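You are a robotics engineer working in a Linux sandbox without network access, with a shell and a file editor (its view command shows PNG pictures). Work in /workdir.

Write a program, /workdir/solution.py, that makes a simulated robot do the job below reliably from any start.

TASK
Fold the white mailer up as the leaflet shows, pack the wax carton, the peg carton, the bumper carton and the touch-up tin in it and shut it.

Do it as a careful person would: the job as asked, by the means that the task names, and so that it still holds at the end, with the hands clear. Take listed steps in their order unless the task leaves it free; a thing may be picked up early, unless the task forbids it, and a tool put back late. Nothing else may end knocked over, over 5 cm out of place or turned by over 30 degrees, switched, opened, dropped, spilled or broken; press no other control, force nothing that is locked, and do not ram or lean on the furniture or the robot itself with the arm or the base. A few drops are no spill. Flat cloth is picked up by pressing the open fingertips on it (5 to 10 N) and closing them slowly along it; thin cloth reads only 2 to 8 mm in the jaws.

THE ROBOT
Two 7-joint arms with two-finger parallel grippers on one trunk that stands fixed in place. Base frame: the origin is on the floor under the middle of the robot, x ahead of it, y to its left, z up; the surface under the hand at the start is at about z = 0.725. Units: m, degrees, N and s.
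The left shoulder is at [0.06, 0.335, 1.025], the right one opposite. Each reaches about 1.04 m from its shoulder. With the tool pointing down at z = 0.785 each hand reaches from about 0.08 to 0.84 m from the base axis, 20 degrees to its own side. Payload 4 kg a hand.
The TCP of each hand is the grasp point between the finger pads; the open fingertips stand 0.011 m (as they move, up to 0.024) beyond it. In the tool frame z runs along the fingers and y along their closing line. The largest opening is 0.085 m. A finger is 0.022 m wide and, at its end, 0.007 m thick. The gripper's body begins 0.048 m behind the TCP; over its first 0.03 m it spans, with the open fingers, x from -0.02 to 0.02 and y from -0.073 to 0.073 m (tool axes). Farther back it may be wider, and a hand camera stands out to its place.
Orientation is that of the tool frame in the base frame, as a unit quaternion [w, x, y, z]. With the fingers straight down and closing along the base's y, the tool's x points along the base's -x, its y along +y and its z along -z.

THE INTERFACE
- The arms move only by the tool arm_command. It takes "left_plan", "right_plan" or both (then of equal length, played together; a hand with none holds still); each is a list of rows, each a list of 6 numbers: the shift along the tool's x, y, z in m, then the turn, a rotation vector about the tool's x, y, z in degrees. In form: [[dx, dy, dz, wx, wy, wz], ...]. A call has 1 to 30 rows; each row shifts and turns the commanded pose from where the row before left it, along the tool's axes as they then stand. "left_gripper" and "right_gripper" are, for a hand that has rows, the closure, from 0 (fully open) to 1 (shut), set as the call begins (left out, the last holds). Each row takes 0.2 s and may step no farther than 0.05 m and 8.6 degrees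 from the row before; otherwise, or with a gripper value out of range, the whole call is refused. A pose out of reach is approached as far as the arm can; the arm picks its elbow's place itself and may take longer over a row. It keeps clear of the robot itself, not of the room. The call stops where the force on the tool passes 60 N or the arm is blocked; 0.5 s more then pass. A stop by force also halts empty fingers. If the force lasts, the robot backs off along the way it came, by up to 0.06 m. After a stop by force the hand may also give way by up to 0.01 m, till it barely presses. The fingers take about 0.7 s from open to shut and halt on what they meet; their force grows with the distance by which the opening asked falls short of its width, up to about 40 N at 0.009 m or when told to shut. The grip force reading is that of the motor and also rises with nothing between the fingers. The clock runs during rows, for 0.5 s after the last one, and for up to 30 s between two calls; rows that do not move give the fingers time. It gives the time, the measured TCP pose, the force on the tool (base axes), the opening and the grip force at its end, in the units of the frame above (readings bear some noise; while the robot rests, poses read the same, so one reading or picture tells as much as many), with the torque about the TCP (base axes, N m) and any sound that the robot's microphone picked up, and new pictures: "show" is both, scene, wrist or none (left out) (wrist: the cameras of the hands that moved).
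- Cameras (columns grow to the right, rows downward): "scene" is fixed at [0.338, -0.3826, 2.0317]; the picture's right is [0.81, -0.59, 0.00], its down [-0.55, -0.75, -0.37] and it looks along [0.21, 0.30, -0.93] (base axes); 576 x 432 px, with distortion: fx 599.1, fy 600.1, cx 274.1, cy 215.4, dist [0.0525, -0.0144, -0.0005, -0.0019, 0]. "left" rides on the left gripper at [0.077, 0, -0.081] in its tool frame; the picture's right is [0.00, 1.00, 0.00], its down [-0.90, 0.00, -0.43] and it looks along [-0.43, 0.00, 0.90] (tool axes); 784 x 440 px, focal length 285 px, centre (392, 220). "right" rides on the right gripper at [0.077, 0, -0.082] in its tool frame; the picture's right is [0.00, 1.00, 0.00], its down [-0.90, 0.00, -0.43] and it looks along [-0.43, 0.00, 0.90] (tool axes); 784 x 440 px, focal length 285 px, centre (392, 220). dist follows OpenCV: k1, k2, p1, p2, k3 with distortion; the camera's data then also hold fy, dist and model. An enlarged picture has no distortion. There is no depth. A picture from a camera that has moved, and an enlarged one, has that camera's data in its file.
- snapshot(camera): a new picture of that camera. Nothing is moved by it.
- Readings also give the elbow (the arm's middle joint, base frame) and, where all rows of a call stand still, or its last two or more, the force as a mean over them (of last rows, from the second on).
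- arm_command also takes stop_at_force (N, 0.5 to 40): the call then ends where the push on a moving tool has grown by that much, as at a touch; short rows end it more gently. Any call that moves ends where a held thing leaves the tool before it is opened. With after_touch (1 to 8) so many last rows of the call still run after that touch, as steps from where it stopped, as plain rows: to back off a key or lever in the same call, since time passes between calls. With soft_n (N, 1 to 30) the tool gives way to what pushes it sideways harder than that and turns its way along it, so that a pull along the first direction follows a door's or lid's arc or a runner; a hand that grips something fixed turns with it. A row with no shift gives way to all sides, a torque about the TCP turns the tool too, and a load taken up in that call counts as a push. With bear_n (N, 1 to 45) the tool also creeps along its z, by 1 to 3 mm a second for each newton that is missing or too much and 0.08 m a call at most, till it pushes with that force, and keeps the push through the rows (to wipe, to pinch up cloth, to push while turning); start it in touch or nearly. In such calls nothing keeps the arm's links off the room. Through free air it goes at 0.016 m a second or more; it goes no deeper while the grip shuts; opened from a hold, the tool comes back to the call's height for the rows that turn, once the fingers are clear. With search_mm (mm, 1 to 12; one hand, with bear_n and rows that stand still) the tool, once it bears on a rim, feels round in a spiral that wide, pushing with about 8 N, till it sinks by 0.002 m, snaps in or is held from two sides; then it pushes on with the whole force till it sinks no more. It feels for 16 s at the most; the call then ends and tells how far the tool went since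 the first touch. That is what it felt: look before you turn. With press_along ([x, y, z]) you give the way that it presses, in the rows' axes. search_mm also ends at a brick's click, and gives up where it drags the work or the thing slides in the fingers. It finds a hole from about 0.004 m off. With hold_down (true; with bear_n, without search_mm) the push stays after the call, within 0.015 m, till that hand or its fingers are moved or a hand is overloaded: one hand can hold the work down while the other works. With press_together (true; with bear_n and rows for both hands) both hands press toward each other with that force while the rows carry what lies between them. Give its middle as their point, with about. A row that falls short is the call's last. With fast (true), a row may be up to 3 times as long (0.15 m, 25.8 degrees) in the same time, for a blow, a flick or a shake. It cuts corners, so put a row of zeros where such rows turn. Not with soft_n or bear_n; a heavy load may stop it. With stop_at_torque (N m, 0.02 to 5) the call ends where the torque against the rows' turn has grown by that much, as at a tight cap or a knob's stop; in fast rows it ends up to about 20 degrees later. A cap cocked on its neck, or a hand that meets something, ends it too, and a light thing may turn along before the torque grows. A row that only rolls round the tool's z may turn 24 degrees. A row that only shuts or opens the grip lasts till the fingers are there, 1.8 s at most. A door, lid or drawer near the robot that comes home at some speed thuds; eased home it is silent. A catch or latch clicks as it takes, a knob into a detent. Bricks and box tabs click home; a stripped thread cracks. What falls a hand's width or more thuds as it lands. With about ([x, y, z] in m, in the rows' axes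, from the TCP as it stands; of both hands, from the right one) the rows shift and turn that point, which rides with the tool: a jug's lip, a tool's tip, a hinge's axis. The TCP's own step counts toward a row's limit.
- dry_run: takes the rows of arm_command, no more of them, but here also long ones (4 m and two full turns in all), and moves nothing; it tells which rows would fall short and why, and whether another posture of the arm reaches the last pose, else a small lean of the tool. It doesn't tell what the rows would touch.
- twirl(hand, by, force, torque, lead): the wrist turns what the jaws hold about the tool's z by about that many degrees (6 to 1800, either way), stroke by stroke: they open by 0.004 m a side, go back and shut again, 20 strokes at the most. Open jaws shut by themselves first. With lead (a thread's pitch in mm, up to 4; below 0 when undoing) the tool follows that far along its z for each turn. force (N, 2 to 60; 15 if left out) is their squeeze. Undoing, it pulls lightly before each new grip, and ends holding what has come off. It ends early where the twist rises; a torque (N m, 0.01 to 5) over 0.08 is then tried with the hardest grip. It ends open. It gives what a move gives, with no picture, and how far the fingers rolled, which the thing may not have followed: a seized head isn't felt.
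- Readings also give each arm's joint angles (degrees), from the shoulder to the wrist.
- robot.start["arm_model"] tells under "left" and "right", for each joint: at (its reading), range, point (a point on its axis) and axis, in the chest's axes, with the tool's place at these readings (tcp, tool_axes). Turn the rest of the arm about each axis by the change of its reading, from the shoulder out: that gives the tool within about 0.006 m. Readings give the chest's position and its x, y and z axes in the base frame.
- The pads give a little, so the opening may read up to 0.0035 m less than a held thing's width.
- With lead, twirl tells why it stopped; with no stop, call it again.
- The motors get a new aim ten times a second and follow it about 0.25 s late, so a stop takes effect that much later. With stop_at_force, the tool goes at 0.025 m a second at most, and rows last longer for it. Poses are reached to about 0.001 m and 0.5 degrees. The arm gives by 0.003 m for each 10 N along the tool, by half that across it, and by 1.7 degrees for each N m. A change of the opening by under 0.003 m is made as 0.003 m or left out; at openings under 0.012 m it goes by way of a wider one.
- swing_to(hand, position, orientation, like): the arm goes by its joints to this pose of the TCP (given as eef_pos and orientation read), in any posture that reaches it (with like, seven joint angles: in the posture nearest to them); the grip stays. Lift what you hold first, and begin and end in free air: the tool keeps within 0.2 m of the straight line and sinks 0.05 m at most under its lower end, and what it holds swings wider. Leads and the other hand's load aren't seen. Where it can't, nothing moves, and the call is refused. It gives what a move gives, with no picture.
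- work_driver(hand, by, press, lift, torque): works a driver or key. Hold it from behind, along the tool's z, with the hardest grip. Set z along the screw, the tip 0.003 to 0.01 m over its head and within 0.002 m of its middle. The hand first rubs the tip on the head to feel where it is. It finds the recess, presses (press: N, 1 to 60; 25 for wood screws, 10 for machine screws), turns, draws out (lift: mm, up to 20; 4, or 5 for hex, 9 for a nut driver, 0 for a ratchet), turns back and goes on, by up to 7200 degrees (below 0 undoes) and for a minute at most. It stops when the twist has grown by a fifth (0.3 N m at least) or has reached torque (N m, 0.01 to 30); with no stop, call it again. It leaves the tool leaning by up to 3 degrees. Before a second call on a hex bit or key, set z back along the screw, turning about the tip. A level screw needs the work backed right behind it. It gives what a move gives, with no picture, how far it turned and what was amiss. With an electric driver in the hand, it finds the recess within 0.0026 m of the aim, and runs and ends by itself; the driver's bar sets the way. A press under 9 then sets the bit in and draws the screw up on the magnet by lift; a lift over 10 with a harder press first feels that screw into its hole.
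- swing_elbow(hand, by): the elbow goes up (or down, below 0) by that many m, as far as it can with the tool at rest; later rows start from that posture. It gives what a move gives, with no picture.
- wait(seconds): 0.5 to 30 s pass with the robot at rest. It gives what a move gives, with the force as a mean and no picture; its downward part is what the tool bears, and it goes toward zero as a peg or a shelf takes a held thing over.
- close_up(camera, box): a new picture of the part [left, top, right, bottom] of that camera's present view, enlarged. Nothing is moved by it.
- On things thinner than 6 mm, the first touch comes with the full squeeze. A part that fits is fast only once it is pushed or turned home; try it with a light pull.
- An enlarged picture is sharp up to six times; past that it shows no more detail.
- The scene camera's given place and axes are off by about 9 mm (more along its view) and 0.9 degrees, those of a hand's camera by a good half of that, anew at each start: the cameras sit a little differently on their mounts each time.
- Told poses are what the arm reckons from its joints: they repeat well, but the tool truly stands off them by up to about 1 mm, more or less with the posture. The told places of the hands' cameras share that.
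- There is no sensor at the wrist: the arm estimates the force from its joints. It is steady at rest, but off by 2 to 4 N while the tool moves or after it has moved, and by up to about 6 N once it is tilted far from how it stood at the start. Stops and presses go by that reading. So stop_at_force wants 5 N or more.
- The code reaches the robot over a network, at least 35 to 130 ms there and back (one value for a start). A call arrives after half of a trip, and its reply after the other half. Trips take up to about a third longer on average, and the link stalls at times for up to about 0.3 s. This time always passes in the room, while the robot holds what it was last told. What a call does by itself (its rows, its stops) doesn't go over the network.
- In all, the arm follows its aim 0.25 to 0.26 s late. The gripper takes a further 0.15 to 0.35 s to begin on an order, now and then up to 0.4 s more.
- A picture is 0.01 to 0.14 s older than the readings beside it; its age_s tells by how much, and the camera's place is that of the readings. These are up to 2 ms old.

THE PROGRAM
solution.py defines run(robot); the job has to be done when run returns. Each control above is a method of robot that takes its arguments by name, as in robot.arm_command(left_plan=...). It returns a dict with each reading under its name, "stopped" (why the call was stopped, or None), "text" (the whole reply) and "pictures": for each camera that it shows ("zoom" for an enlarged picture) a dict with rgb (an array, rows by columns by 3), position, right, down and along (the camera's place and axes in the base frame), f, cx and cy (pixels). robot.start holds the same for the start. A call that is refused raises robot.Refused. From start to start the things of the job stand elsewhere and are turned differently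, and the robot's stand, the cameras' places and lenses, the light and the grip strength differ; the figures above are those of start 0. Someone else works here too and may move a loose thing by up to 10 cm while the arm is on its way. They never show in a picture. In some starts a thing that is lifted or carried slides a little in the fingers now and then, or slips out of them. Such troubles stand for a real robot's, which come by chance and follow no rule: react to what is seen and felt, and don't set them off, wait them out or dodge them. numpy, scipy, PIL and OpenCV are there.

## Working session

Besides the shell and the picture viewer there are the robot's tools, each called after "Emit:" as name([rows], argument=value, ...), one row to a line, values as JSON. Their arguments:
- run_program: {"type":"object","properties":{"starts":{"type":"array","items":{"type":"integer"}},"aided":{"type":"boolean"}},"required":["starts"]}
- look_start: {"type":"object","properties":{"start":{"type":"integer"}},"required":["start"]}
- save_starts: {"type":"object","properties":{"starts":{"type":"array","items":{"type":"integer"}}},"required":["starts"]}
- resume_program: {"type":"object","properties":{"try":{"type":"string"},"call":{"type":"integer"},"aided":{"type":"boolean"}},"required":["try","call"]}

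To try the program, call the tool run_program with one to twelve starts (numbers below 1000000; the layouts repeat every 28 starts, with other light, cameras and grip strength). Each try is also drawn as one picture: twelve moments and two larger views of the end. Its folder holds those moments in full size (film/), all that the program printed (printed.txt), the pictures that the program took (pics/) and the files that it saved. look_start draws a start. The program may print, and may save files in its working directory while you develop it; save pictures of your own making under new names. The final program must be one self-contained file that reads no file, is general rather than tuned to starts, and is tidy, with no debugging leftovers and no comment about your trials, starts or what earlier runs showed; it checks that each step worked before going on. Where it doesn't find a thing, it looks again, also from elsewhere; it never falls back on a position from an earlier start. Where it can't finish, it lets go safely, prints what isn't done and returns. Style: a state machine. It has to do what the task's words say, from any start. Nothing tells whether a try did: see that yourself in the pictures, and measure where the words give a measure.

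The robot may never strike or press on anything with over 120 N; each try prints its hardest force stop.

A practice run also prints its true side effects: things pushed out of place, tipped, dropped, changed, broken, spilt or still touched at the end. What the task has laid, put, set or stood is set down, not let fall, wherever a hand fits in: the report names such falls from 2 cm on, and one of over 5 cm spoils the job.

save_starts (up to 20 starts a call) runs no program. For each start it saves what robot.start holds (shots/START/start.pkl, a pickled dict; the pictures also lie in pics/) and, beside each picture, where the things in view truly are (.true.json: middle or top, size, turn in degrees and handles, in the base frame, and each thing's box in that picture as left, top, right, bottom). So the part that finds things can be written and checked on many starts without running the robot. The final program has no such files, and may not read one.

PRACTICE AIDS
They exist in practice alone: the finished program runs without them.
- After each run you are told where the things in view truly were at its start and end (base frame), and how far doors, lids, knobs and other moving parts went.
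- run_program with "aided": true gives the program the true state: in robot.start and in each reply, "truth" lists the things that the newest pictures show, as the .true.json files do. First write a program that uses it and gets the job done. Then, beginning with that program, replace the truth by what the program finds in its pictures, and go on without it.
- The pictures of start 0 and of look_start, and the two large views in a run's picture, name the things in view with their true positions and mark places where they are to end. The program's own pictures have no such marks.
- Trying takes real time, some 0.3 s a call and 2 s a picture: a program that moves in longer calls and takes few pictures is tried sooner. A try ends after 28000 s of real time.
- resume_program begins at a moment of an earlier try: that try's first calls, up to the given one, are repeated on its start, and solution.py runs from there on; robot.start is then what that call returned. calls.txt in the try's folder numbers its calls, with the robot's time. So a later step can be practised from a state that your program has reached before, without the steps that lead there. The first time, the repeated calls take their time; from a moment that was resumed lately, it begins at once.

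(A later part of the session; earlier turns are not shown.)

```bash
cd /workdir/dev; cat model.py see.py dbg.py dbg2.py all.sh mk.sh res.py
```

```text
# ---------------------------------------------------------------- the mailer

def box(x0, x1, y0, y1):
    return [(x0, y0), (x1, y0), (x1, y1), (x0, y1)]


def the_panels():
    """Each panel of the flat blank as (parent, point on its hinge, hinge's direction, outline); x is to the right, y toward the lid."""
    panels = {'base': (None, None, None, box(-108.3, 108.3, -66.6, 66.4)),
              'front wall': ('base', (0, -66.6), (-1, 0), box(-105, 105, -135, -66.6)),
              'back wall': ('base', (0, 66.4), (1, 0), box(-105, 105, 66.4, 134.3)),
              'lid': ('back wall', (0, 134.3), (1, 0), box(-97, 97, 134.3, 264)),
              'tuck flap': ('lid', (0, 264), (1, 0), [(-93, 264), (93, 264), (93, 304.5), (90, 315.5), (82, 323.5), (71, 326.6),
                                                      (-71, 326.6), (-82, 323.5), (-90, 315.5), (-93, 304.5)])}
    for side, name in HAND_OF.items():
        for part, parent, hinge, outline in (
                ('front ear', 'front wall', 105, [(105, -133), (143, -130.3), (168, -116.5), (168, -70), (105, -70)]),
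                ('back ear', 'back wall', 105, [(105, 70), (168, 70), (168, 116.5), (143, 130.3), (105, 133)]),
                ('lid wing', 'lid', 97, [(97, 137), (112, 140), (127, 150.5), (142, 168.5), (156.6, 192), (156.6, 237.3), (97, 258.5)]),
                ('outer wall', 'base', 108.3, box(108.3, 176.3, -68.3, 68.3)),
                ('wall top', f'{name} outer wall', 176.3, box(176.3, 183, -64.3, 64.3)),
                ('inner wall', f'{name} wall top', 183, [(183, -64.3), (250, -61.4), (250, 61.4), (183, 64.3)])):
            panels[f'{name} {part}'] = parent, (side * hinge, 0), (0, -side), [(side * x, y) for x, y in outline[::side]]
    return panels


PANELS = the_panels()


def panel_frames(M, folds):
    frames = {'base': M}
    for name, (parent, point, axis, _) in PANELS.items():
        if parent:
            frames[name] = frames[parent] @ placed(spin(np.r_[axis, 0] * folds[name]), (*point, 1.5), (*point, 1.5))
    return frames


# ---------------------------------------------------------------- pictures

def grown(mask, by):
    return cv2.dilate(mask.astype(np.uint8), cv2.getStructuringElement(cv2.MORPH_ELLIPSE, (2 * by + 1,) * 2)) > 0


def sampled(image, pixels):
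    """The image's values at an array of pixel places, 0 outside the picture."""
    places = np.asarray(pixels, np.float32)
    values = cv2.remap(image, places.reshape(len(places), -1, 2), None, cv2.INTER_LINEAR)
    return values.reshape(places.shape[:-1] + image.shape[2:])


def table_grid(xs, ys, height=0):
    return np.stack([*np.meshgrid(xs, ys, indexing='ij'), np.full((len(xs), len(ys)), TABLE + height)], -1)


class Lens:
    """What is learnt about a hand's camera: how far it sits off its told place, and the colour that it gives the white card."""

    def __init__(self):
        self.mount, self.white = np.zeros(6), np.full(3, 180, np.float32)

    def balance(self, picture):
        """The card is what is less warm than the wood."""
        self.white[:] = 180
        view = View(picture, self)
        colours = sampled(view.rgb, view.pixels(table_grid(range(440, 860, 8), range(-330, 330, 8))))
        colours = colours[colours.min(-1) > .2]
        tint = (colours[:, 0] - colours[:, 2]) / (colours[:, 0] + colours[:, 2])
        pale = colours[tint < np.percentile(tint, 85) - .11]
        if len(pale) < 100:
            raise Trouble('the mailer is not in sight')
        self.white *= np.median(pale, 0)


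class View:
    """A hand camera's picture.  `card` is 1 on card, -1 on colour and 0 where it is too dark to tell or the background is pale."""

    def __init__(self, picture, lens, clear=1):
        self.rgb, self.lens = picture['rgb'] / lens.white, lens
        self.told = pose(np.array(picture['position']) * 1000, np.column_stack([picture[k] for k in ('right', 'down', 'along')]))
        self.focus, self.middle = picture['f'], (picture['cx'] - .5, picture['cy'] - .5)
        red, _, blue = cv2.split(self.rgb)
        self.warmth = red - blue
        tint = cv2.GaussianBlur(self.warmth / (red + blue + .05), (0, 0), .6)
        self.pale = np.clip((.09 - abs(tint)) / .04, -1, 1) * np.clip((red + blue) * 2.5 - 1, 0, 1)
        self.clear = np.ones_like(red) * clear
        self.card = self.pale * self.clear

    @property
    def camera(self):
        return self.told @ pose(self.lens.mount[:3], spin(self.lens.mount[3:]))

    def pixels(self, points):
        camera = self.camera
        seen = (points - camera[:3, 3]) @ camera[:3, :3]
        return seen[..., :2] / np.maximum(seen[..., 2:], 1) * self.focus + self.middle

    def likeness(self, hues, saturation, mailer):
        """1 on an item's colour, -1 on wood and 0 on anything else; within the `mailer` there is no wood to mistake it for."""
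        hue, colour, light = cv2.split(cv2.cvtColor(cv2.GaussianBlur(self.rgb, (0, 0), .7), cv2.COLOR_RGB2HSV))
        own = ((hue - hues[0]) % 360 < hues[1] - hues[0]) & (colour > np.where(mailer, .15, saturation)) & (light > .1)
        wood = (abs(hue - 33) < 8) & (abs(colour - .34) < .1)
        return np.float32(own) - (wood & ~own & ~mailer)


# ---------------------------------------------------------------- the mailer in pictures

FOLDS = [name for name in PANELS if name != 'base' and 'wall top' not in name]
CORNERS = [np.array([(x, y, 1.5) for x, y in panel[3]]) for panel in PANELS.values()]


def shape_frames(shape):
    """The panels' frames of a shape (x, y, yaw, FOLDS); a side's two top creases share the fold of its inner wall."""
    folds = dict(zip(FOLDS, shape[3:]))
    for side in HANDS:
        folds[side + ' wall top'] = folds[side + ' inner wall'] = folds[side + ' inner wall'] / 2
    return np.array(list(panel_frames(pose((*shape[:2], TABLE), spin((0, 0, shape[2]))), folds).values()))


def silhouette(view, frames, zoom=1):
    mask = np.zeros(np.multiply(view.clear.shape, zoom), np.uint8)
    corners = view.pixels(np.vstack([apply(F, points) for F, points in zip(frames, CORNERS)]))
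    corners = np.int32(np.clip((corners + .5) * zoom - .5, -9000, 9000) * 16)
    for outline in np.split(corners, np.cumsum([len(points) for points in CORNERS[:-1]])):
        cv2.fillConvexPoly(mask, outline, 1, shift=4)
    return mask


def rim_points():
    """Points round every panel: the panel's number, the point, the rim's direction and whether it is cut or a crease."""
    rim = []
    for number, corners in enumerate(CORNERS):
        for a, b in zip(corners, np.roll(corners, -1, 0)):
            count = round(np.linalg.norm(b - a) / 6)
            for share in (np.arange(count) + .5) / max(count, 1):
                point = a + (b - a) * share
                shared = sum(cv2.pointPolygonTest(np.float32(other[:, :2]), point[:2], True) > -.5 for other in CORNERS)
                tab_or_notch = abs(point[0]) > 249 and 19 < abs(point[1]) < 50 or point[1] < -134 and abs(point[0]) < 14
                if not tab_or_notch:
                    rim.append((number, point, unit(b - a), shared < 2))
    return [np.array(column) for column in zip(*rim)]


RIM_PANEL, RIM, RIM_WAY, RIM_CUT = rim_points()


def rim_in_room(frames, camera):
    """The rim of the white faces as a camera sees it: a cut edge is brown, so there it lies on the nearer face."""
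    F = frames[RIM_PANEL]
    points = np.einsum('nij,nj->ni', F[:, :3, :3], RIM) + F[:, :3, 3]
    facing = np.clip(np.einsum('ni,ni->n', F[:, :3, 2], camera[:3, 3] - points) / 20, -1, 1)
    return points + (1.5 * facing * RIM_CUT)[:, None] * F[:, :3, 2]


def find_rim(view, frames, reach):
    """Where the silhouette's rim is in a picture: the rim points found, their outward directions and how far out they are."""
    F = frames[RIM_PANEL]
    middle = np.einsum('nij,nj->ni', F[:, :3, :3], RIM) + F[:, :3, 3]
    at = view.pixels(middle)
    way = view.pixels(middle + np.einsum('nij,nj->ni', F[:, :3, :3], RIM_WAY)) - at
    out = way[:, ::-1] * (1, -1) / (np.linalg.norm(way, axis=1, keepdims=True) + 1e-9)
    mask = silhouette(view, frames, 3)
    covered = lambda by: sampled(mask, (at + out * by + .5) * 3 - .5) > 0
    out[covered(2)] *= -1
    on_rim = covered(-1) & covered(-2.5) & ~covered(.8) & ~covered(2) & ~covered(3.5)
    steps = np.arange(-reach - 2, reach + 2.1, .5)
    line = at[:, None] + out[:, None] * steps[:, None]
    card, warmth = sampled(view.pale, line), sampled(view.warmth, line)
    drop = card[:, :-6] - card[:, 6:]
    edge = drop.argmax(1)
    rise = np.maximum(np.diff(warmth), 0) ** 2 * (abs(np.arange(len(steps) - 1) - edge[:, None] - 2.5) < 4)
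    found = on_rim & (drop.max(1) > 1.3) & (sampled(view.clear, line).min(1) > .9) & (rise.sum(1) > 0)
    place = rise[found] @ (steps[1:] - .25) / rise[found].sum(1)
    crease = 1.5 * view.focus / np.linalg.norm(middle - view.camera[:3, 3], axis=1) * ~RIM_CUT
    return found, out[found], (at * out).sum(1)[found] + place - crease[found], found.sum() / max(1, (on_rim & (sampled(view.clear, at) > .9)).sum())


def fit_rim(views, shape, spread, reaches, mounts=()):
    """Move a shape, each number by about its `spread`, and the cameras' mounts too, till its rim lies on the pictured one."""
    values = np.concatenate([shape, *mounts])
    usual = np.concatenate([shape, *np.zeros_like(mounts)])
    spread = np.concatenate([spread, *[(6, 6, 8, .7, .7, .7)] * len(mounts)])
    free = np.flatnonzero(spread)

    def use(values):
        for mount, part in zip(mounts, values[len(shape):].reshape(-1, 6)):
            mount[:] = part
        return shape_frames(values[:len(shape)])

    def misses(values):
        frames = use(values)
        return np.concatenate([(view.pixels(rim_in_room(frames, view.camera)[found]) * out).sum(1) - place
                               for view, (found, out, place, _) in zip(views, rims)])

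    for reach in reaches:
        frames = use(values)
        rims = [find_rim(view, frames, reach) for view in views]
        miss = misses(values)
        slopes = np.array([misses(values + .05 * step) - miss for step in np.eye(len(values))[free]]).T / .05
        off, change = (values - usual)[free] / spread[free], np.zeros(len(free))
        for _ in range(4):
            weight = .5 / (1 + ((miss + slopes @ change) / (reach / 4)) ** 2)
            change = -np.linalg.solve(slopes.T * weight @ slopes + np.diag(spread[free] ** -2.), slopes.T * weight @ miss + off / spread[free])
        values[free] += change
    miss = misses(values)
    DBG.update(rims=rims, miss=miss)
    return values[:len(shape)], np.mean([rim[3] for rim in rims]) * np.mean(abs(miss) < 1) if len(miss) else 0


def locate(views, shape, yaws, reach):
    """Search the table for a shape of known folds, by its silhouette cast on the table's plane."""
    best, cell = (-np.inf, shape), 4
    xs, ys = (np.arange(-900, 900, cell) + middle for middle in shape[:2])
    grid = table_grid(xs, ys)
    maps = [sampled(view.card, view.pixels(grid)) for view in views]
    cut = slice(reach // cell, -(reach // cell))
    for yaw in yaws:
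        frames = shape_frames(np.r_[shape[:2], yaw, shape[3:]])
        score = 0
        for view, cast in zip(views, maps):
            mask = sampled(silhouette(view, frames), view.pixels(grid[cut, cut])) > 0
            score = score + cv2.matchTemplate(cast, np.float32(2 * mask) - grown(mask, 3), cv2.TM_CCORR)
        shift = np.array(np.unravel_index(score.argmax(), score.shape)) * cell - reach
        if score.max() > best[0]:
            best = score.max(), np.r_[shape[:2] + shift, yaw, shape[3:]]
    return best[1]


def cover(views, shape):
    """How much more card than other colour a shape's silhouettes cover, in pixels."""
    frames = shape_frames(shape)
    masks = [silhouette(view, frames) for view in views]
    return sum(cv2.mean(view.card, mask)[0] * cv2.countNonZero(mask) for view, mask in zip(views, masks))


def swing_panels(views, shape):
    """Try each crease through its whole range; one that the silhouettes do not show stays as it was expected."""
    ways = dict(zip(FOLDS, np.eye(len(shape))[3:]))
    for name, way in [*ways.items(), ('back wall', ways['back wall'] - ways['lid'])]:
        low, high = (-3, 183) if 'inner' in name else (-3, 93) if 'wall' in name else (-60, 93)
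        turns = [turn for turn in range(-180, 181, 6) if low < shape @ ways[name] + turn < high or not turn]
        shape = shape + way * max(turns, key=lambda turn: cover(views, shape + way * turn) - 60 * bool(turn) - abs(turn))
    return shape


def fit_mailer(views, expected, former):
    """The shape that the views show, and how well it fits, from 0 to 1.  The search widens where it is not as expected."""
    def fit(start):
        return fit_rim(views, swing_panels(views, start), np.r_[20, 20, 6, np.full(len(FOLDS), 4.)], (8, 6, 4, 2, 2))

    shape, quality = fit(expected); DBG['fits'] = 1
    if quality > .72 and np.linalg.norm(shape[:2] - expected[:2]) < 4 and max(abs(shape - expected)[2:]) < 20:
        return shape, quality
    starts = [locate(views, start, start[2] + np.arange(-40, 41, 4), 160) for start in np.unique([expected, former], axis=0)]
    shape = max([shape, *(fit(start)[0] for start in starts)], key=lambda shape: cover(views, shape))
    fits = [fit(np.r_[shape[:3], start[3:]]) for start in (expected, former, shape)]; DBG['fits'] = 2
    return max(fits, key=lambda fit: cover(views, fit[0]) - 2 * np.sum(abs(fit[0] - expected)[3:]))


# ---------------------------------------------------------------- the four things in pictures

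def item_cover(view, likeness, corners):
    """The sum of `likeness` over an item's silhouette, and the silhouette's area in the picture."""
    outline = cv2.convexHull(np.float32(np.clip(view.pixels(corners), -2000, 3000)))[:, 0]
    low = np.clip(np.int32(outline.min(0)) - 1, 0, None)
    part = likeness[low[1]:max(int(outline[:, 1].max()) + 3, 0), low[0]:max(int(outline[:, 0].max()) + 3, 0)]
    if not part.size:
        return 0, 0
    mask = cv2.fillConvexPoly(np.zeros(part.shape, np.uint8), np.int32((outline - low) * 16), 255, cv2.LINE_AA, 4) / 255
    return (part * mask).sum(), mask.sum()


def fit_item(views, item, frames):
    """An item's frame on the table, or None if no view shows it.  It is a patch of its colour with none of that around it."""
    maps = [view.likeness(*item.colour, ~grown(1 - silhouette(view, frames), 5)) for view in views]
    grid = table_grid(range(380, 900, 4), range(-640, 640, 4), item.size[2])
    votes = sum(sampled(np.maximum(likeness, 0), view.pixels(grid)) for view, likeness in zip(views, maps))
    votes = cv2.GaussianBlur(votes, (0, 0), 4) - 1.5 * cv2.GaussianBlur(votes, (0, 0), 12)
    frame = lambda x, y, yaw=0: pose((x, y, TABLE), spin((0, 0, yaw)))

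    def covers(place, scale=1):
        corners = apply(frame(*place), item.corners * (scale, scale, 1))
        return np.array([item_cover(view, likeness, corners) for view, likeness in zip(views, maps)]).T

    for _ in range(3):
        peak = grid[np.unravel_index(votes.argmax(), votes.shape)]
        votes[np.linalg.norm(grid - peak, axis=-1) < 60] = -np.inf
        starts = [peak[:2]] if item.round else [np.r_[peak[:2], yaw] for yaw in range(0, 180, 45)]
        place = min((minimize(lambda place: -covers(place)[0].sum(), start, method='Nelder-Mead',
                              options={'initial_simplex': start + np.eye(len(start) + 1, len(start)) * 12, 'xatol': .1, 'fatol': 1})
                     for start in starts), key=lambda result: result.fun).x
        (own, area), (around, _) = covers(place), covers(place, 1.5)
        DBG['item'] = list(zip(own, area)); DBG['peaks'] = DBG.get('peaks', []) + [(peak[:2], (own / (area + 1)).max().round(2), (around.sum() / own.sum()).round(2))]
        if any((own > .3 * area) & (area > 200)) and around.sum() < 1.35 * own.sum():
            return frame(*place)
    return None

LOG=open('log.txt','w'); DATA=open('data.pk','wb'); OPT={}; WAS={}; STATE={'heard':''}; DBG={}; TRUE={}; RESUME={}
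import pickle, json, time, traceback
np.set_printoptions(precision=1, suppress=True, linewidth=160)
def log(*a): print(*a,file=LOG,flush=True)
def short(n): return ''.join(w[0] for w in n.replace('white mailer ','').split()).upper()
def thing(r,n): return next((t for t in r.get('truth') or [] if t['name']==n),None)
def rep(tag):
    a=STATE['arms']; R=spin((0,0,90)); o=[]
    for h in HANDS:
        lag=(R@(a.aim[h]-a.pose(h))[:3,3]).round().astype(int).tolist(); F=R@a.force(h)
        if a.pose(h)[2,3]<1000: o.append(f"{h[0]}:w{a.width(h):.1f}"+(f"/{a.reading[h+'_finger_force']:.0f}" if a.reading[h+'_finger_force']>3 else '')+(f" d{lag}" if max(map(abs,lag))>2 else '')+(f" F{F.round().astype(int).tolist()}" if np.linalg.norm(F)>6 else ''))
    if OPT.get('watch') and re.search(OPT['watch'],tag):
        r=a.robot._r.snapshot(camera='scene'); m=thing(r,'white mailer')
        ch={t['name'][13:]:t['now'] for t in r.get('truth') or [] if 'now' in t and abs(t['now']-WAS.get(t['name'][13:],0))>1.5}; WAS.update(ch)
        o.append('|| '+(f"{m['centre'][0]*1e3:.0f} {m['centre'][1]*1e3:.0f} {m['centre'][2]*1e3-726:.0f} {m['yaw']:.0f} " if m else '')+' '.join(f"{short(k)}={v:.0f}" for k,v in ch.items()))
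    log('  %.0f'%a.reading['t'],tag,'|',*[x.replace(', ',',') for x in o],STATE['heard']); STATE['heard']=''
AIMS=open('aims.txt','w'); TRACE=open('trace.txt','w')
class Spy:
    def __init__(s,robot): s._r=robot; s.n=0
    def __getattr__(s,k):
        f=getattr(s._r,k)
        if k in('start','Refused'): return f
        def g(**a):
            r=f(**a); s.n+=1; STATE['heard']+=r.get('heard') or ''
            if k=='snapshot':
                TRUE.update({t['name']:t for t in r.get('truth') or []}); A=STATE['arms']
                for c,p in r['pictures'].items(): pickle.dump(dict(tag=STATE.get('tag'),camera=c,t=A.reading['t'],truth=r.get('truth'),pic={x:v for x,v in p.items() if x!='rgb'},sum=int(p['rgb'].astype(int).sum()),tool={h:A.pose(h) for h in HANDS},width={h:A.width(h) for h in HANDS}),DATA); DATA.flush()
            if 'left_joint angles' in r:
                extra=[l for l in r['text'].split('\n') if not re.match(r'(left_|right_|t:|chest)',l)]
                print(s.n,r['t'],k[:5],*[h[0]+str(np.round(r[h+'_joint angles']).astype(int).tolist()).replace(' ','') for h in HANDS if h+'_plan' in a or k!='arm_command'],*extra,file=TRACE,flush=True)
            return r
        return g
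_follow,_init=Arms.follow,Arms.__init__
def _f(self,*a,**k):
    _follow(self,*a,**k); print(json.dumps([self.reading['t'],{h:T.round(6).tolist() for h,T in self.aim.items()}]),file=AIMS,flush=True)
def _i(self,robot):
    _init(self,Spy(robot)); self.aim.update({h:np.array(T) for h,T in RESUME.items()}); STATE['arms']=self
Arms.follow,Arms.__init__=_f,_i


def _wrap(name):
    f=getattr(Eyes,name)
    def g(self,*a,**k):
        STATE['n']=STATE.get('n',0)+1; STATE['tag']=f"{name} {STATE['n']}"+(' '+a[0].name if name=='find' else ''); TRUE.clear(); t0=time.process_time()
        try: return f(self,*a,**k)
        finally:
            A=self.arms; job=STATE['job']; o=[]
            if name!='find':
                ch={k:v for k,v in self.folds.items() if abs(v-WAS.get('e'+k,0))>3}; WAS.update({'e'+k:v for k,v in ch.items()})
                o+=['%.1f %.1f %.1f q%.2f/%d'%(*self.shape[:3],DBG.get('quality',0),DBG.get('fits',0))]+[f'{short(k)}={v:.0f}' for k,v in ch.items()]
                T={k[13:]:t['now'] for k,t in TRUE.items() if 'now' in t}
                for h in HANDS:
                    if h+' inner wall' in T: T[h+' inner wall']+=T.pop(h+' wall top',T[h+' inner wall'])
                if 'white mailer' in TRUE:
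                    m=TRUE['white mailer']; o+=['| true %.0f %.0f %.0f'%(m['centre'][0]*1e3,m['centre'][1]*1e3,m['yaw'])]+[f'{short(k)}={v:.0f}' for k,v in T.items() if k in self.folds and abs(v-self.folds[k])>6]
            for it in self.items:
                if it.frame is None: o.append(it.name[:3]+' ?'); continue
                if np.linalg.norm(it.frame[:2,3]-WAS.get(it.name,0))>6:
                    WAS[it.name]=it.frame[:2,3]; F=np.linalg.inv(self.frame)@it.frame if self.inside(it) else it.frame
                    o.append(it.name[:3]+'@'*bool(self.inside(it))+'(%.0f,%.0f,%.0f)'%(*F[:2,3],yaw_of(F)))
                t=TRUE.get(it.name)
                if t and (name!='find' or it is a[0]) and np.linalg.norm(it.frame[:2,3]-np.array(t['centre'][:2])*1e3)>7: o.append(f"TRUE {it.name[:3]}{t['centre']}{t['yaw']}")
            if o: log('%.0f'%A.reading['t'],name.upper(),*o)
            pickle.dump(dict(t=A.reading['t'],state=job.state.__name__,shape=self.shape,lenses={h:(l.mount,l.white) for h,l in self.lenses.items()},items=[it.frame for it in self.items],
                             clear=[np.packbits(np.broadcast_to(c,(440,784))>.5) for c in self.clear],latched=job.latched,done=job.done,rolling=job.rolling,clicks=A.clicks),STATES); STATES.flush()
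    setattr(Eyes,name,g)
STATES=open('states.pk','wb')
for _n in ('survey','look','find'): _wrap(_n)
_run,_jinit=run,Job.__init__
def _ji(self,robot):
    _jinit(self,robot); STATE['job']=self
    if 'saved' in OPT:
        import base64,zlib; S=pickle.loads(zlib.decompress(base64.b64decode(OPT['saved']))); e=self.eyes
        e.shape=S['shape']; e.clear=[np.unpackbits(c).reshape(440,784).astype(np.float32) for c in S['clear']]
        for h in HANDS: e.lenses[h].mount[:],e.lenses[h].white[:]=S['lenses'][h]
        for it,F in zip(self.items,S['items']): it.frame=F
        self.done=S['done']; self.latched,self.rolling,self.arms.clicks=S['latched'],S['rolling'],S['clicks']; self.state=getattr(self,OPT.get('start',S['state']))
        if 'first' in OPT: OPT['first'](self)
Job.__init__=_ji
def run(robot):
    try: _run(robot); log('END',dict(STATE['job'].tries).get('troubles',0),'troubles, state',STATE['job'].state and STATE['job'].state.__name__)
    except Exception: log(traceback.format_exc()[-900:])
#!/bin/bash
cd /workdir/dev; ./mk.sh core.py dbg.py r.py model.py f1.py f2.py p1.py see.py eyes.py job.py dbg2.py
#!/bin/bash
cd /workdir/dev; cat "$@" > ../solution.py; python3 -m py_compile ../solution.py && echo built
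"""res.py RUN TIME [options] -> r.py with the aims and the job's state at the look that ended at that time; prints the call to resume from"""
import sys,json,pickle,base64,zlib
d='/workdir/runs/'+sys.argv[1]; t=float(sys.argv[2])
f=open(d+'/states.pk','rb'); S=[]
while True:
    try: S.append(pickle.load(f))
    except EOFError: break
S=min(S,key=lambda s:abs(s['t']-t)); t=S['t']
C=[l.split() for l in open(d+'/calls.txt')]; C=[c for c in C if c[0].isdigit()]
i=next(i for i,c in enumerate(C) if float(c[1])>=t-.06)
while i+1<len(C) and 'snapshot' in C[i+1][2]: i+=1
while 'snapshot' in C[i][2]: i-=1
A=[json.loads(l) for l in open(d+'/aims.txt')]; a=[x for x in A if x[0]<=t+.06][-1]
open('/workdir/dev/r.py','w').write(f'RESUME={a[1]}\nOPT.update(saved={base64.b64encode(zlib.compress(pickle.dumps(S)))!r},{sys.argv[3] if len(sys.argv)>3 else ""})\n'); print(d,'t',t,'state',S['state'],'call',C[i][:3])
```

```bash
cd /workdir/dev; cat f1.py f2.py
```

```text
# ---------------------------------------------------------------- fingers on card

UP = np.array([0, 0, 1.])


def pressing(R, width, point, normal, finger=0):
    """Pose with axes R whose fingertips (or the one on side `finger` of the tool's y) rest on a face at `point`."""
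    n = R.T @ normal
    middle, half = (finger * (width / 2 + 3.4), 3.4) if finger else (0, width / 2 + 6.8)
    return placed(R, point + normal * (11 * abs(n[0]) + half * abs(n[1])), (0, middle, tip_reach(width)))


def tip_at(R, point, width=0):
    return placed(R, point, (0, 0, tip_reach(width)))


class Edge:
    """A free edge of the flat blank, with poses in its frame: x inward, z up."""

    def __init__(self, M, point, inward, width=32, swapped=False):
        self.frame, self.width, self.swapped = M @ pose((*point, 0), spin((0, 0, inward))), width, swapped

    def corners(self, a, b, tilt=0):
        """The leading corners of the two fingertips at (inward, up) a and b."""
        du, dz = np.subtract(a, b) if self.swapped else np.subtract(b, a)
        y = unit((du, -math.sqrt((self.width + 6.8) ** 2 - du ** 2 - dz ** 2), dz))
        z = np.array([sin(tilt), 0, -cos(tilt)])
        z = unit(z - y * (y @ z))
        middle = ((a[0] + b[0]) / 2, 0, (a[1] + b[1]) / 2)
        return self.frame @ placed(np.column_stack([np.cross(y, z), y, z]), middle, (11, 0, tip_reach(self.width)))

    def above(self, height=120):
        return self.corners((-9, height), (-9, height))

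    def rocked(self, inward, tilt):
        return self.corners(*[(inward, .5 + 22 * sin(tilt))] * 2, tilt)

    def ramp(self, length, angle, tilt, bite):
        """The sides of the fingers carry the edge of a panel that is raised by `angle`."""
        reach = length - bite
        tip = (length - reach * cos(angle) - 1.5 * sin(angle) + 8 * sin(tilt),
               2.5 + reach * sin(angle) - 1.5 * cos(angle) - 8 * cos(tilt))
        return self.corners(tip, tip, tilt)

    def face(self, hinge, angle, radius, tilt):
        """The fingertips on the outside of a panel that turns about the hinge (inward, up)."""
        normal = np.array([-sin(angle), 0, -cos(angle)])
        point = (hinge[0], 0, hinge[1]) + radius * np.array([-cos(angle), 0, sin(angle)]) + 1.5 * normal
        return self.frame @ pressing(leaning(tilt, 180, 0), self.width, point, normal)


def take_edge(arms, hand, edge, bite):
    """One fingertip lifts the edge by friction, the other slips under it, and the hand rocks in."""
    at = edge.corners
    arms.move(hand, at((-7, 4), (-11, 5)), rest=1)
    arms.move(hand, at((-7, -1.5), (-11, 1)), rest=1); rep('table')
    arms.move(hand, at((bite, -1.5), (bite - 4, 1)), step=4, turn=6, rest=1); rep('bite')
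    arms.move(hand, at((bite, 5.5), (bite - 4, .5)), at((bite, 5.5), (bite, 0)), at((bite - 3, 5.5), (bite, 0)),
              at((bite - 2, 2.5), (bite, 2.5), 7), edge.rocked(bite + 1, 14), edge.rocked(bite + 3, 22), step=3, turn=4); rep('edge')


def pressed(hand, T, depth):
    """The aim that presses straight down at T: the arm's give makes the force, and it gives outward too."""
    return shifted(T, np.r_[unit(SHOULDER[hand] - T[:2, 3]) * .4, -1] * depth)


def hold(arms, hand, T, depth=22):
    arms.move(hand, raised(T, 3), rest=1)
    arms.move(hand, T, pressed(hand, T, depth), step=6, rest=1); rep('held')


def let_go(arms, hand, T, height=150):
    arms.move(hand, T, raised(T, 10), raised(T, height), step=25)


def holder(M, side, point, tilt):
    """Shut fingers on the card at `point`, leaning toward their own side, the camera looking across."""
    return M @ mirrored(pressing(leaning(tilt, 0, 180), 0, np.array([*point, 3.]), UP), side)


def leave_wall(arms, hand, back=110):
    T = arms.pose(hand)
    arms.move(hand, T, step=8)
    arms.move(hand, T, width=42, rest=3)
    arms.move(hand, backed(T, back), step=25); rep('left')


# ---------------------------------------------------------------- front and back walls, ears

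SHORT_RAMP = ((20, 28, 6), (25, 32, 6), (30, 35, 5), (40, 35, 5), (55, 35, 4))


def lid_frame(wall, lid=0):
    """Where the flat lid's points are once the back wall and the lid's own crease are folded."""
    hinge = lambda y, angle: pose((0, y, 1.5), spin((angle, 0, 0))) @ pose((0, -y, -1.5))
    return hinge(66.4, wall) @ hinge(134.3, lid)


def wing_grip(wall, lid, wing, push=0):
    """The right hand's grip on the lid's right wing at these three folds, pushed toward the lid's hinge."""
    return (lid_frame(wall, lid) @ pose((97, 216 - push, 1.5), spin((0, -wing, 0)))
            @ pose((62, 2, 0), axes((-cos(10), -sin(10), 0), (0, 1, 0))))


def lift_wing(arms, M):
    """Bend the lid's right wing off the table, as a handle for the back wall."""
    edge, length = Edge(M, (156.6, 215), 180, 26, True), 59.6
    H = holder(M, -1, (55, 190), 30)
    arms.travel({'left': raised(H, 150), 'right': edge.above()}, widths={'left': 0, 'right': edge.width})
    hold(arms, 'left', H, 26)
    take_edge(arms, 'right', edge, 5)
    arms.move('right', *[edge.ramp(length, *k) for k in SHORT_RAMP], step=4, turn=4)
    arms.move('right', *[edge.face((length, 1.5), angle, radius, 30) for angle, radius in
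                         ((60, 46), (70, 46), (80, 46), (92, 46), (92, 46), (70, 46), (45, 50), (45, 100))]); rep('wing')
    arms.move('right', raised(arms.aim['right'], 70))
    let_go(arms, 'left', H, 110)


def raise_back(arms, M, wing):
    """Swing the back wall well past upright by the lid's wing, so that it springs back to upright."""
    H = M @ pressing(leaning(25, -100, -90), 0, np.array([-50, -38, 3.]), UP)
    at = lambda *k: M @ wing_grip(*k)
    arms.travel({'left': raised(H, 60), 'right': backed(at(0, 0, wing), 50)}, widths={'left': 0, 'right': 50})
    hold(arms, 'left', H)
    arms.move('right', at(0, 0, wing), step=15)
    arms.move('right', at(0, 0, wing), width=0, rest=3); rep('shut')
    keys = np.array([(0, 0, wing, 0), (10, 0, 52, 0), (60, -4, 28, 0), (80, -10, 18, 4), (100, -20, 10, 8),
                     (120, -32, 5, 10), (140, -48, 5, 12), (163, -67, 5, 17)])
    crank = lambda t: at(t, *[np.interp(t, keys[:, 0], keys[:, i]) for i in (1, 2, 3)])
    arms.move('right', *map(crank, range(5, 81, 5)), step=20); rep('80')
    for t in (100, 120, 140, 163):
        arms.move('right', *map(crank, (t - 12, t - 8, t - 4, t)), step=20, rest=1); rep(f'{t}')
    arms.move('left', pressed('left', H, 14), step=6)
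    arms.move('right', *[at(*k) for k in np.linspace((160, -65, 5, 8), (100, -35, 10, 0), 10)], rest=1); rep('100')
    arms.move('right', *[at(*k) for k in np.linspace((100, -35, 10, 0), (98, 0, -20, 0), 6)], rest=1); rep('straight')
    arms.move('right', at(92, -10, -5), at(86, -17, 5))
    arms.move('right', at(86, -17, 5), width=60, rest=3)
    arms.move('right', backed(at(86, -17, 5), 70))
    arms.move('right', shifted(arms.aim['right'], M[:3, :3] @ (20, -150, 110)))
    let_go(arms, 'left', H, 110)


def raise_front(arms, M):
    edge, length = Edge(M, (-45, -135), 90), 68.4
    H = M @ pressing(spin((6, 0, 0)) @ leaning(22, 0, -90), 0, np.array([65, 22, 3.]), UP)
    arms.travel({'right': raised(H, 110), 'left': edge.above()}, widths={'left': edge.width, 'right': 0})
    hold(arms, 'right', H)
    take_edge(arms, 'left', edge, 8)
    arms.move('left', *[edge.ramp(length, *k) for k in SHORT_RAMP], step=4, turn=4)
    arc = lambda angle: edge.face((length, 1.5), angle, 55, np.interp(angle, [60, 120], [35, 20]))
    arms.move('left', *map(arc, range(60, 176, 5)), rest=5); rep('peak')
    arms.move('left', *map(arc, range(160, 69, -10)), edge.face((length, 1.5), 55, 60, 30))
    arms.move('left', shifted(arms.aim['left'], M[:3, :3] @ (0, -30, 120)))
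    let_go(arms, 'right', H, 110)


def ear_pose(M, side, end, angle):
    """The shut fingers low on the outside of an ear (end: -1 front, 1 back) that is folded by `angle`."""
    if angle < 0:
        point, normal = np.array([89 + 63 * cos(angle), end * (68.5 - 63 * sin(angle)), 13]), np.array([0., end, 0])
    else:
        normal = np.array([sin(angle), end * cos(angle), 0])
        point = np.array([105 + 47 * cos(angle), end * (67 - 47 * sin(angle)), 13]) + 1.5 * normal
    forward = np.interp(angle, [10, 60], [0, 16]) if end > 0 else 0
    R = spin((forward, 0, 0)) @ leaning(np.interp(angle, [0, 40, 90, 150], [52, 50, 32, 5]), 0, -90)
    return M @ mirrored(pressing(R, 0, point, normal), side)


def fold_ears(arms, M, side, ends):
    hand, other = HAND_OF[side], HAND_OF[-side]
    H = holder(M, -side, (215, 0), 25)
    arms.travel({other: raised(H, 130), hand: shifted(ear_pose(M, side, -1, 0), M[:3, :3] @ (side * 90, 30, 130))},
                widths={hand: 0, other: 0})
    hold(arms, other, H, 16)
    for end in ends:
        at = lambda angle: ear_pose(M, side, end, angle)
        start = shifted(at(-50), M[:3, :3] @ (0, end * 16, 0))
        arms.travel({hand: shifted(start, M[:3, :3] @ (side * 70, 0, 30))})
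        arms.move(hand, start, step=25)
        arms.move(hand, *map(at, range(-50, 161, 10)), step=15, rest=1); rep('peak')
        arms.move(hand, *map(at, range(150, 59, -15)), shifted(at(60), M[:3, :3] @ (side * 90, -end * 20, 40)))
    arms.move(hand, raised(arms.aim[hand], 90))
    let_go(arms, other, H, 130)


# ---------------------------------------------------------------- side walls

SIDE = 142.3
ROLL = [(90, 45, 24, 72), (100, 46, 18, 72), (110, 46, 13, 68), (120, 47, 9, 60), (130, 48, 5, 50),
        (140, 51, 2, 43), (150, 55, 0, 37), (160, 57, -3, 29), (170, 57, -4, 19), (180, 57, -3, 9.3)]


def roll_pose(wall, roll, radius, tilt, width):
    """One fingertip on the inner wall, rolled over the outer wall's top; the other outside the outer wall."""
    way = lambda a: np.array([cos(a), 0, sin(a)])
    normal = way(wall + roll - 90)
    point = (108.3, 8, 1.5) + 68 * way(wall) + 6.7 * way(wall + roll / 2) + radius * way(wall + roll) + 1.5 * normal
    R = leaning(tilt, 0, -90)
    return pressing(R, width, point, normal, -1 if R[0, 1] > 0 else 1)


def side_edge(M, side):
    return Edge(M, (side * 250.6, 0), 90 + 90 * side)


def lift_side(arms, M, side):
    """Bend a side up to the ears and let it spring back half way."""
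    hand, other, edge = HAND_OF[side], HAND_OF[-side], side_edge(M, side)
    H = holder(M, -side, (20, -5), 12)
    arms.travel({other: raised(H, 130), hand: edge.above(135)}, widths={other: 0, hand: edge.width})
    hold(arms, other, H)
    take_edge(arms, hand, edge, 5)
    arms.move(hand, *[edge.ramp(SIDE, *k) for k in
                      ((10, 20, 6), (14, 28, 5), (20, 35, 5), (30, 40, 5), (40, 45, 5), (50, 50, 6))], step=8, turn=5)
    face = lambda angle, radius=112: edge.face((SIDE, 1.5), angle, radius, 50)
    arms.move(hand, *map(face, (60, 70, 80, 92)), step=12, rest=1); rep('90')
    arms.move(hand, face(75), face(55), face(35, 135), face(33, 170), raised(face(33, 170), 90))
    let_go(arms, other, H, 130)


def draw_upright(arms, M, end, lean, press):
    """The right hand grips a right ear and swings it about the crease of its wall, which leans outward by `lean`."""
    T = M @ tip_at(leaning(10, -90 * end, -90), (105.3, end * 30, 32))
    hinge = M @ pose((0, end * 66.5, 1.5))
    swung = lambda angle, down=0: raised(hinge @ pose(R=spin((end * angle, 0, 0))) @ np.linalg.inv(hinge) @ T, -down)
    arms.travel({'right': raised(swung(-lean), 90)}, widths={'right': 42})
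    arms.move('right', swung(-lean), step=25, rest=1)
    arms.move('right', swung(-lean), width=0, rest=3); rep('ear')
    arms.move('right', swung(-lean / 2, 2), swung(4, 5), turn=4, rest=1); rep('swung')
    arms.move('right', swung(.5, press), rest=1); rep('upright')


def bend_side(arms, M, side):
    """Stand a half-raised side against the ears, crease its top and begin to roll it in."""
    hand, edge = HAND_OF[side], side_edge(M, side)
    face = lambda angle, radius, tilt=50: edge.face((SIDE, 1.5), angle, radius, tilt)
    arms.move(hand, face(30, 175), face(32, 118), face(45, 112), face(60, 112), face(70, 118), face(80, 122), face(90, 124),
              step=15, rest=1); rep('90')
    top = lambda angle: edge.face((SIDE + 1, 69.5), angle, 56, np.interp(angle, [90, 200], [50, 25]))
    arms.move(hand, *map(top, range(100, 201, 10)), step=12, rest=1); rep('200')
    arms.move(hand, *map(top, range(180, 119, -20)), face(70, 120, 45), face(45, 150, 40))
    at = lambda *k: M @ mirrored(roll_pose(*k), side)
    arms.travel({hand: shifted(at(45, 55, 45, 28, 72), M[:3, :3] @ (side * 35, 0, 10))}, widths={hand: 72})
    arms.move(hand, *[at(*k, 45, 28, 72) for k in ((50, 58), (65, 62), (80, 66), (90, 72))], step=10, rest=1); rep('72')
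    arms.move(hand, at(90, *ROLL[0]), at(90, *ROLL[1]), step=6, turn=5, rest=1)
    for k in ROLL[2:4]:
        arms.move(hand, at(90, *k), width=k[3], rest=1)
    rep('120')


def beside(M, side):
    return raised(side_edge(M, side).face((SIDE, 1.5), 30, 175, 50), 90)


def palm_pose(M, side, height):
    """The fingers astride a side wall, the palm over its top."""
    return M @ mirrored(tip_at(leaning(25, -90, -90), (105, 10, height), 10), side)


def seat_side(arms, M, side):
    """Roll the inner wall down and press the wall's top till the tabs click into their slots."""
    hand = HAND_OF[side]
    for k in ROLL[4:]:
        arms.move(hand, M @ mirrored(roll_pose(90, *k), side), width=k[3], rest=2); rep(f'{k[0]}')
    arms.move(hand, palm_pose(M, side, 20), turn=6, rest=1); rep('leant')
    for height in (12, 4, -4, -12):
        arms.move(hand, palm_pose(M, side, height), step=4, rest=1); rep(f'palm {height}')


def latch(arms, M, side):
    """Squeeze the side and press it down by turns, till both of its tabs have clicked."""
    for _ in range(3):
        if arms.clicks >= 2:
            break
        for height, width in ((-12, 0), (10, 0), (10, 13), (-12, 13)):
            arms.move(HAND_OF[side], palm_pose(M, side, height), width=width, step=5, rest=2); rep(f'latch {height} {width}')


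def grip_wall(arms, M, side, press=6):
    """Hold the box by a finished side wall."""
    hand = HAND_OF[side]
    T = M @ mirrored(tip_at(leaning(25, -90, -90), (105, -22, 42), 10), side)
    arms.travel({hand: backed(T, 80)}, widths={hand: 42})
    arms.move(hand, T, step=25, rest=1)
    arms.move(hand, T, width=0, rest=3)
    arms.move(hand, raised(T, -press), step=6, rest=1); rep('wall')


def roll_left(arms, M, back_lean):
    draw_upright(arms, M, 1, back_lean, 8)
    arms.travel({'left': beside(M, -1)}, widths={'left': 32})
    bend_side(arms, M, -1)
    seat_side(arms, M, -1)
    leave_wall(arms, 'right')
    latch(arms, M, -1)
    leave_wall(arms, 'left')


def roll_right(arms, M):
    arms.travel({'right': beside(M, 1)}, widths={'right': 32})
    grip_wall(arms, M, -1, 14)
    bend_side(arms, M, 1)
    seat_side(arms, M, 1)
    latch(arms, M, 1)
    leave_wall(arms, 'right')
    leave_wall(arms, 'left')


def press_side(arms, M, side):
    """Latch a side that stands rolled in."""
    hand, T = HAND_OF[side], palm_pose(M, side, 20)
    arms.travel({hand: backed(T, 100)}, widths={hand: 60})
    arms.move(hand, T, step=20)
    arms.move(hand, T, width=9.3, rest=3)
    arms.move(hand, palm_pose(M, side, -12), step=4, rest=1); rep('palm')
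    latch(arms, M, side)
    leave_wall(arms, hand)


def stand_front(arms, M, lean):
    draw_upright(arms, M, -1, lean, 3)
    leave_wall(arms, 'right')


# ---------------------------------------------------------------- the lid

def tuck_grip(side, lid, tuck, press=0):
    """A hand's grip on the tuck flap of the formed box, the camera toward its own side."""
    flap = lid_frame(90, lid) @ pose((42, 264 - press, 1.5), spin((tuck, 0, 0)))
    return mirrored(flap @ tip_at(axes((-sin(18), -cos(18), 0), (1, 0, 0)), (0, 20, 0)), side)


def take_tuck(arms, M, side, lid):
    """Hold the box by its other side, pinch the tuck flap and stand the lid upright."""
    hand = HAND_OF[side]
    at = lambda *k: M @ tuck_grip(side, *k)
    T = at(lid, -lid * .6)
    grip_wall(arms, M, -side)
    arms.travel({hand: backed(T, 85)}, widths={hand: 60})
    arms.move(hand, T, step=25, rest=1)
    arms.move(hand, T, width=0, rest=3); rep('pinched')
    arms.move(hand, at(lid / 2, -lid * .3), at(0, 0), step=15, rest=1)


def wing_pose(M, side, angle):
    """The shut fingers on the outside of a wing of the upright lid."""
    lid = lid_frame(90, 0)
    normal = lid[:3, :3] @ (sin(angle), 0, -cos(angle))
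    point = apply(lid, (97 + 46 * cos(angle), 215, 1.5 + 46 * sin(angle))) + 1.5 * normal
    R = spin((0, 0, np.interp(angle, [70, 160], [0, -28]))) @ leaning(50, 0, -90)
    return M @ mirrored(pressing(R, 0, point, normal), side)


def fold_wing(arms, M, side, lid, peak):
    hand, other = HAND_OF[side], HAND_OF[-side]
    take_tuck(arms, M, -side, lid)
    arms.move(other, M @ tuck_grip(-side, 0, 0, 8), step=8, rest=1); rep('upright')
    leave_wall(arms, hand)
    at = lambda angle: wing_pose(M, side, angle)
    outside = shifted(at(-20), M[:3, :3] @ (side * 50, 0, 25))
    arms.travel({hand: shifted(outside, M[:3, :3] @ (side * 30, -120, 30))}, widths={hand: 0})
    arms.move(hand, outside, *map(at, range(-20, 91, 10)), step=20, rest=1); rep('90')
    arms.move(hand, *map(at, np.linspace(100, peak, 9)), step=15, rest=2); rep('peak')
    arms.move(hand, *map(at, range(165, 74, -15)), shifted(at(75), M[:3, :3] @ (side * 70, -40, 80)))
    T = M @ tuck_grip(-side, -12, 4)
    arms.move(other, M @ tuck_grip(-side, 0, 0), T, step=12)
    arms.move(other, T, width=60, rest=3)
    arms.move(other, backed(T, 85), step=25)


def bend_tuck(arms, M, lid):
    at = lambda *k: M @ tuck_grip(-1, *k)
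    take_tuck(arms, M, -1, lid)
    arms.move('left', *[at(*k) for k in np.linspace((0, 0), (-45, 116), 16)], rest=2); rep('tuck')
    arms.move('left', *[at(*k) for k in np.linspace((-45, 116), (-12, 60), 8)], rest=1)
    arms.move('left', at(-12, 60), width=45, rest=3)
    arms.move('left', backed(at(-12, 60), 70))
    leave_wall(arms, 'right')


def lid_pose(lid, tuck, near, far):
    """One fingertip on the lid `near` its fold with the tuck flap, the other `far` down the flap; also their opening."""
    F = lid_frame(90, lid)
    a = apply(F, (0, 264 - near, 0))
    b = apply(F, (0, 264 + far * cos(tuck) + 1.5 * sin(tuck), 1.5 + far * sin(tuck) - 1.5 * cos(tuck)))
    width = np.linalg.norm(a - b)
    return tip_at(axes(np.cross(a - b, (1, 0, 0)), (-1, 0, 0)), (a + b) / 2, width), width


def hook_pose(lid, near, width, tilt=0):
    """The open hand with its far fingertip on the lid, `near` the fold with the tuck flap."""
    R = leaning(tilt, -90, 180)
    return placed(R, apply(lid_frame(90, lid), (0, 264 - near, 0)), (0, np.sign(R[1, 1]) * width / 2, tip_reach(width)))


def shut_lid(arms, M, lid):
    """Draw the lid down, bend the tuck flap in behind the front wall and press the lid home."""
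    H = M @ placed(leaning(26, 0, 0), (109.8, -30, 71), (-4, 0, tip_reach(0)))
    arms.travel({'right': shifted(H, M[:3, :3] @ (50, 0, 70))}, widths={'right': 0})
    arms.move('right', raised(H, 25))
    hold(arms, 'right', H, 14)
    hook = lambda angle: M @ hook_pose(angle, 20, 84)
    behind = min(lid, -5) - 10
    arms.travel({'left': raised(hook(behind), 120)}, widths={'left': 84})
    arms.move('left', hook(behind), step=25); rep('behind')
    arms.move('left', *map(hook, np.linspace(behind, 45, 14)), step=15, rest=1); rep('45')
    arms.move('left', M @ hook_pose(45, 26, 84, -26), rest=1)
    arms.move('left', M @ hook_pose(45, 28, 52, -26), width=52, rest=2); rep('over')
    for k in ((46, 60), (48, 78), (50, 97), (54, 116), (63, 116), (71, 110)):
        T, width = lid_pose(*k, 28, 30)
        arms.move('left', M @ T, width=width, rest=1); rep(f'{k[:2]} {width:.0f}')
    last = lambda angle: M @ hook_pose(angle, 32, 60, -6)
    arms.move('left', last(72), width=60, rest=1); rep('upright')
    arms.move('left', *map(last, (80, 86, 90)), step=8, rest=1); rep('down')
    arms.move('left', raised(last(90), -14), step=5, rest=2); rep('pressed')
    let_go(arms, 'left', last(90), 120)
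    let_go(arms, 'right', H, 100)
```

```bash
cd /workdir/runs; grep -n -A14 "== pack the bumper carton 1" 051_start63/log.txt | cut -c1-220; grep -E "^[0-9]+ SURVEY" 051_start63/log.txt 051_start70/log.txt| cut -c1-300; grep -B8 -A4 -m1 "joint 7" 051_start63/trace.txt | cut -c1-250; echo; grep -B8 -A4 -m1 "joint 7 at its end (1 is at the shoulder); short by 0.041" 051_start70/trace.txt | cut -c1-250; ls 051_start63
```

```text
137:== pack the bumper carton 1
138-STOP out of reach, approached as far as the arm can: row 7 (row 7: joint 7 at its end
139-!! TROUBLE out of reach, approached as far as the arm can: row 7 (row 7: joint 7 at its end (1 is at the shoulder); short by 0.028 m and 0.0 degrees)
140-== get on (out of reach, approached as far as the arm can: row 7 (row 7: joint 7 at its end (1 is at the shoulder); short by 0.028 m and 0.0 degrees)) 1
141-STOP out of reach, approached as far as the arm can: row 4 (row 4: joint 7 at its end
142-677 LOOK 508.5 0.2 -88.7 q0.81/1 FW=90 | true 511 0 -89
143-== pack the bumper carton 2
144-STOP out of reach, approached as far as the arm can: row 7 (row 7: joint 7 at its end
145-!! TROUBLE out of reach, approached as far as the arm can: row 7 (row 7: joint 7 at its end (1 is at the shoulder); short by 0.029 m and 0.0 degrees)
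146-== get on (out of reach, approached as far as the arm can: row 7 (row 7: joint 7 at its end (1 is at the shoulder); short by 0.029 m and 0.0 degrees)) 2
147-STOP out of reach, approached as far as the arm can: row 4 (row 4: joint 7 at its end
148-698 LOOK 508.5 0.3 -88.7 q0.80/1 | true 511 0 -89
149-== pack the bumper carton 3
150-STOP out of reach, approached as far as the arm can: row 7 (row 7: joint 7 at its end
151-!! TROUBLE out of reach, approached as far as the arm can: row 7 (row 7: joint 7 at its end (1 is at the shoulder); short by 0.036 m and 0.0 degrees)
051_start63/log.txt:30 SURVEY 558.0 27.7 -63.4 q0.91/0 | true 560 28 -64 wax(718,350,75) peg(489,463,21) bum(777,-353,24) tou(852,-109,0)
051_start70/log.txt:31 SURVEY 644.2 -170.0 32.3 q0.92/0 | true 645 -170 32 wax(710,209,42) peg(534,314,51) bum(751,-393,26) tou(571,-522,0)
337 640.8 arm_c l[9,74,-71,84,80,73,88] left joints allow a turn about the tool's z of: [80.0, -360.0]
338 642.2 arm_c l[9,71,-73,83,77,76,90] left joints allow a turn about the tool's z of: [80.0, -360.0]
339 644.0 arm_c l[2,73,-76,82,71,80,99] left joints allow a turn about the tool's z of: [80.0, -360.0]
340 646.6 arm_c l[8,77,-74,76,73,78,98] left joints allow a turn about the tool's z of: [80.0, -350.0]
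341 648.4 arm_c l[8,68,-79,73,66,87,100] left joints allow a turn about the tool's z of: [80.0, -350.0]
342 652.4 arm_c l[-62,72,-105,102,39,62,57] r[-66,64,-98,106,30,54,64] left joints allow a turn about the tool's z of: [150.0, -310.0] right joints allow a turn about the tool's z of: [310.0, -150.0]
345 656.1 arm_c l[-38,50,-118,98,54,82,101] r[-42,44,-114,99,48,75,104] left joints allow a turn about the tool's z of: [90.0, -340.0] right joints allow a turn about the tool's z of: [340.0, -90.0]
348 660.3 arm_c r[-44,68,-91,113,74,76,135] right joints allow a turn about the tool's z of: [360.0, -40.0]
349 663.1 arm_c r[-24,85,-100,52,92,93,176] right hand out of reach, approached as far as the arm can: row 7 (row 7: joint 7 at its end (1 is at the shoulder); short by 0.028 m and 0.0 degrees) right joints allow a turn about the tool's z of: [350.0,
350 663.9 arm_c l[-38,50,-118,98,54,82,102] left joints allow a turn about the tool's z of: [90.0, -340.0]
351 664.9 arm_c r[-24,85,-100,52,92,93,176] right joints allow a turn about the tool's z of: [350.0, 0.0]
352 666.5 arm_c r[-24,84,-100,52,92,93,175] right joints allow a turn about the tool's z of: [350.0, 0.0]
353 667.9 arm_c r[-24,81,-99,51,89,95,175] right hand out of reach, approached as far as the arm can: row 4 (row 4: joint 7 at its end (1 is at the shoulder); short by 0.013 m and 1.0 degrees) right joints allow a turn about the tool's z of: [350.0, 

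391 763.0 arm_c l[8,75,-74,86,82,75,90] left joints allow a turn about the tool's z of: [80.0, -360.0] stops so far: 1, the hardest at 60 N
392 764.2 arm_c l[8,73,-76,85,79,78,91] left joints allow a turn about the tool's z of: [80.0, -360.0] stops so far: 1, the hardest at 60 N
393 765.8 arm_c l[1,74,-79,83,73,81,101] left joints allow a turn about the tool's z of: [70.0, -360.0] stops so far: 1, the hardest at 60 N
394 768.5 arm_c l[8,78,-76,78,74,79,100] left joints allow a turn about the tool's z of: [70.0, -360.0] stops so far: 1, the hardest at 60 N
395 770.1 arm_c l[7,69,-82,75,68,88,101] left joints allow a turn about the tool's z of: [70.0, -350.0] stops so far: 1, the hardest at 60 N
396 774.1 arm_c l[-62,73,-107,103,41,63,55] r[-66,67,-101,106,34,56,59] left joints allow a turn about the tool's z of: [150.0, -310.0] right joints allow a turn about the tool's z of: [310.0, -150.0] stops so far: 1, the hardest at 60 N
399 777.9 arm_c l[-37,52,-120,98,56,83,100] r[-40,46,-116,99,51,77,101] left joints allow a turn about the tool's z of: [90.0, -340.0] right joints allow a turn about the tool's z of: [340.0, -90.0] stops so far: 1, the hardest at 60 N
402 782.3 arm_c r[-45,70,-95,117,75,80,134] right joints allow a turn about the tool's z of: [360.0, -40.0] stops so far: 1, the hardest at 60 N
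403 784.9 arm_c r[-31,86,-102,63,92,95,175] right hand out of reach, approached as far as the arm can: row 7 (row 7: joint 7 at its end (1 is at the shoulder); short by 0.041 m and 0.0 degrees) right joints allow a turn about the tool's z of: [350.0,
404 785.7 arm_c l[-36,52,-120,98,56,83,100] left joints allow a turn about the tool's z of: [90.0, -340.0] stops so far: 1, the hardest at 60 N
405 786.7 arm_c r[-31,85,-102,63,92,95,175] right joints allow a turn about the tool's z of: [350.0, 0.0] stops so far: 1, the hardest at 60 N
406 789.0 arm_c r[-31,85,-102,63,92,95,175] right joints allow a turn about the tool's z of: [350.0, 0.0] stops so far: 1, the hardest at 60 N
407 790.4 arm_c r[-32,82,-102,62,89,96,175] right hand out of reach, approached as far as the arm can: row 4 (row 4: joint 7 at its end (1 is at the shoulder); short by 0.013 m and 1.0 degrees) right joints allow a turn about the tool's z of: [350.0,
aims.txt
calls.txt
data.pk
film
film.png
log.txt
pics
printed.txt
solution.py
states.pk
trace.txt
```

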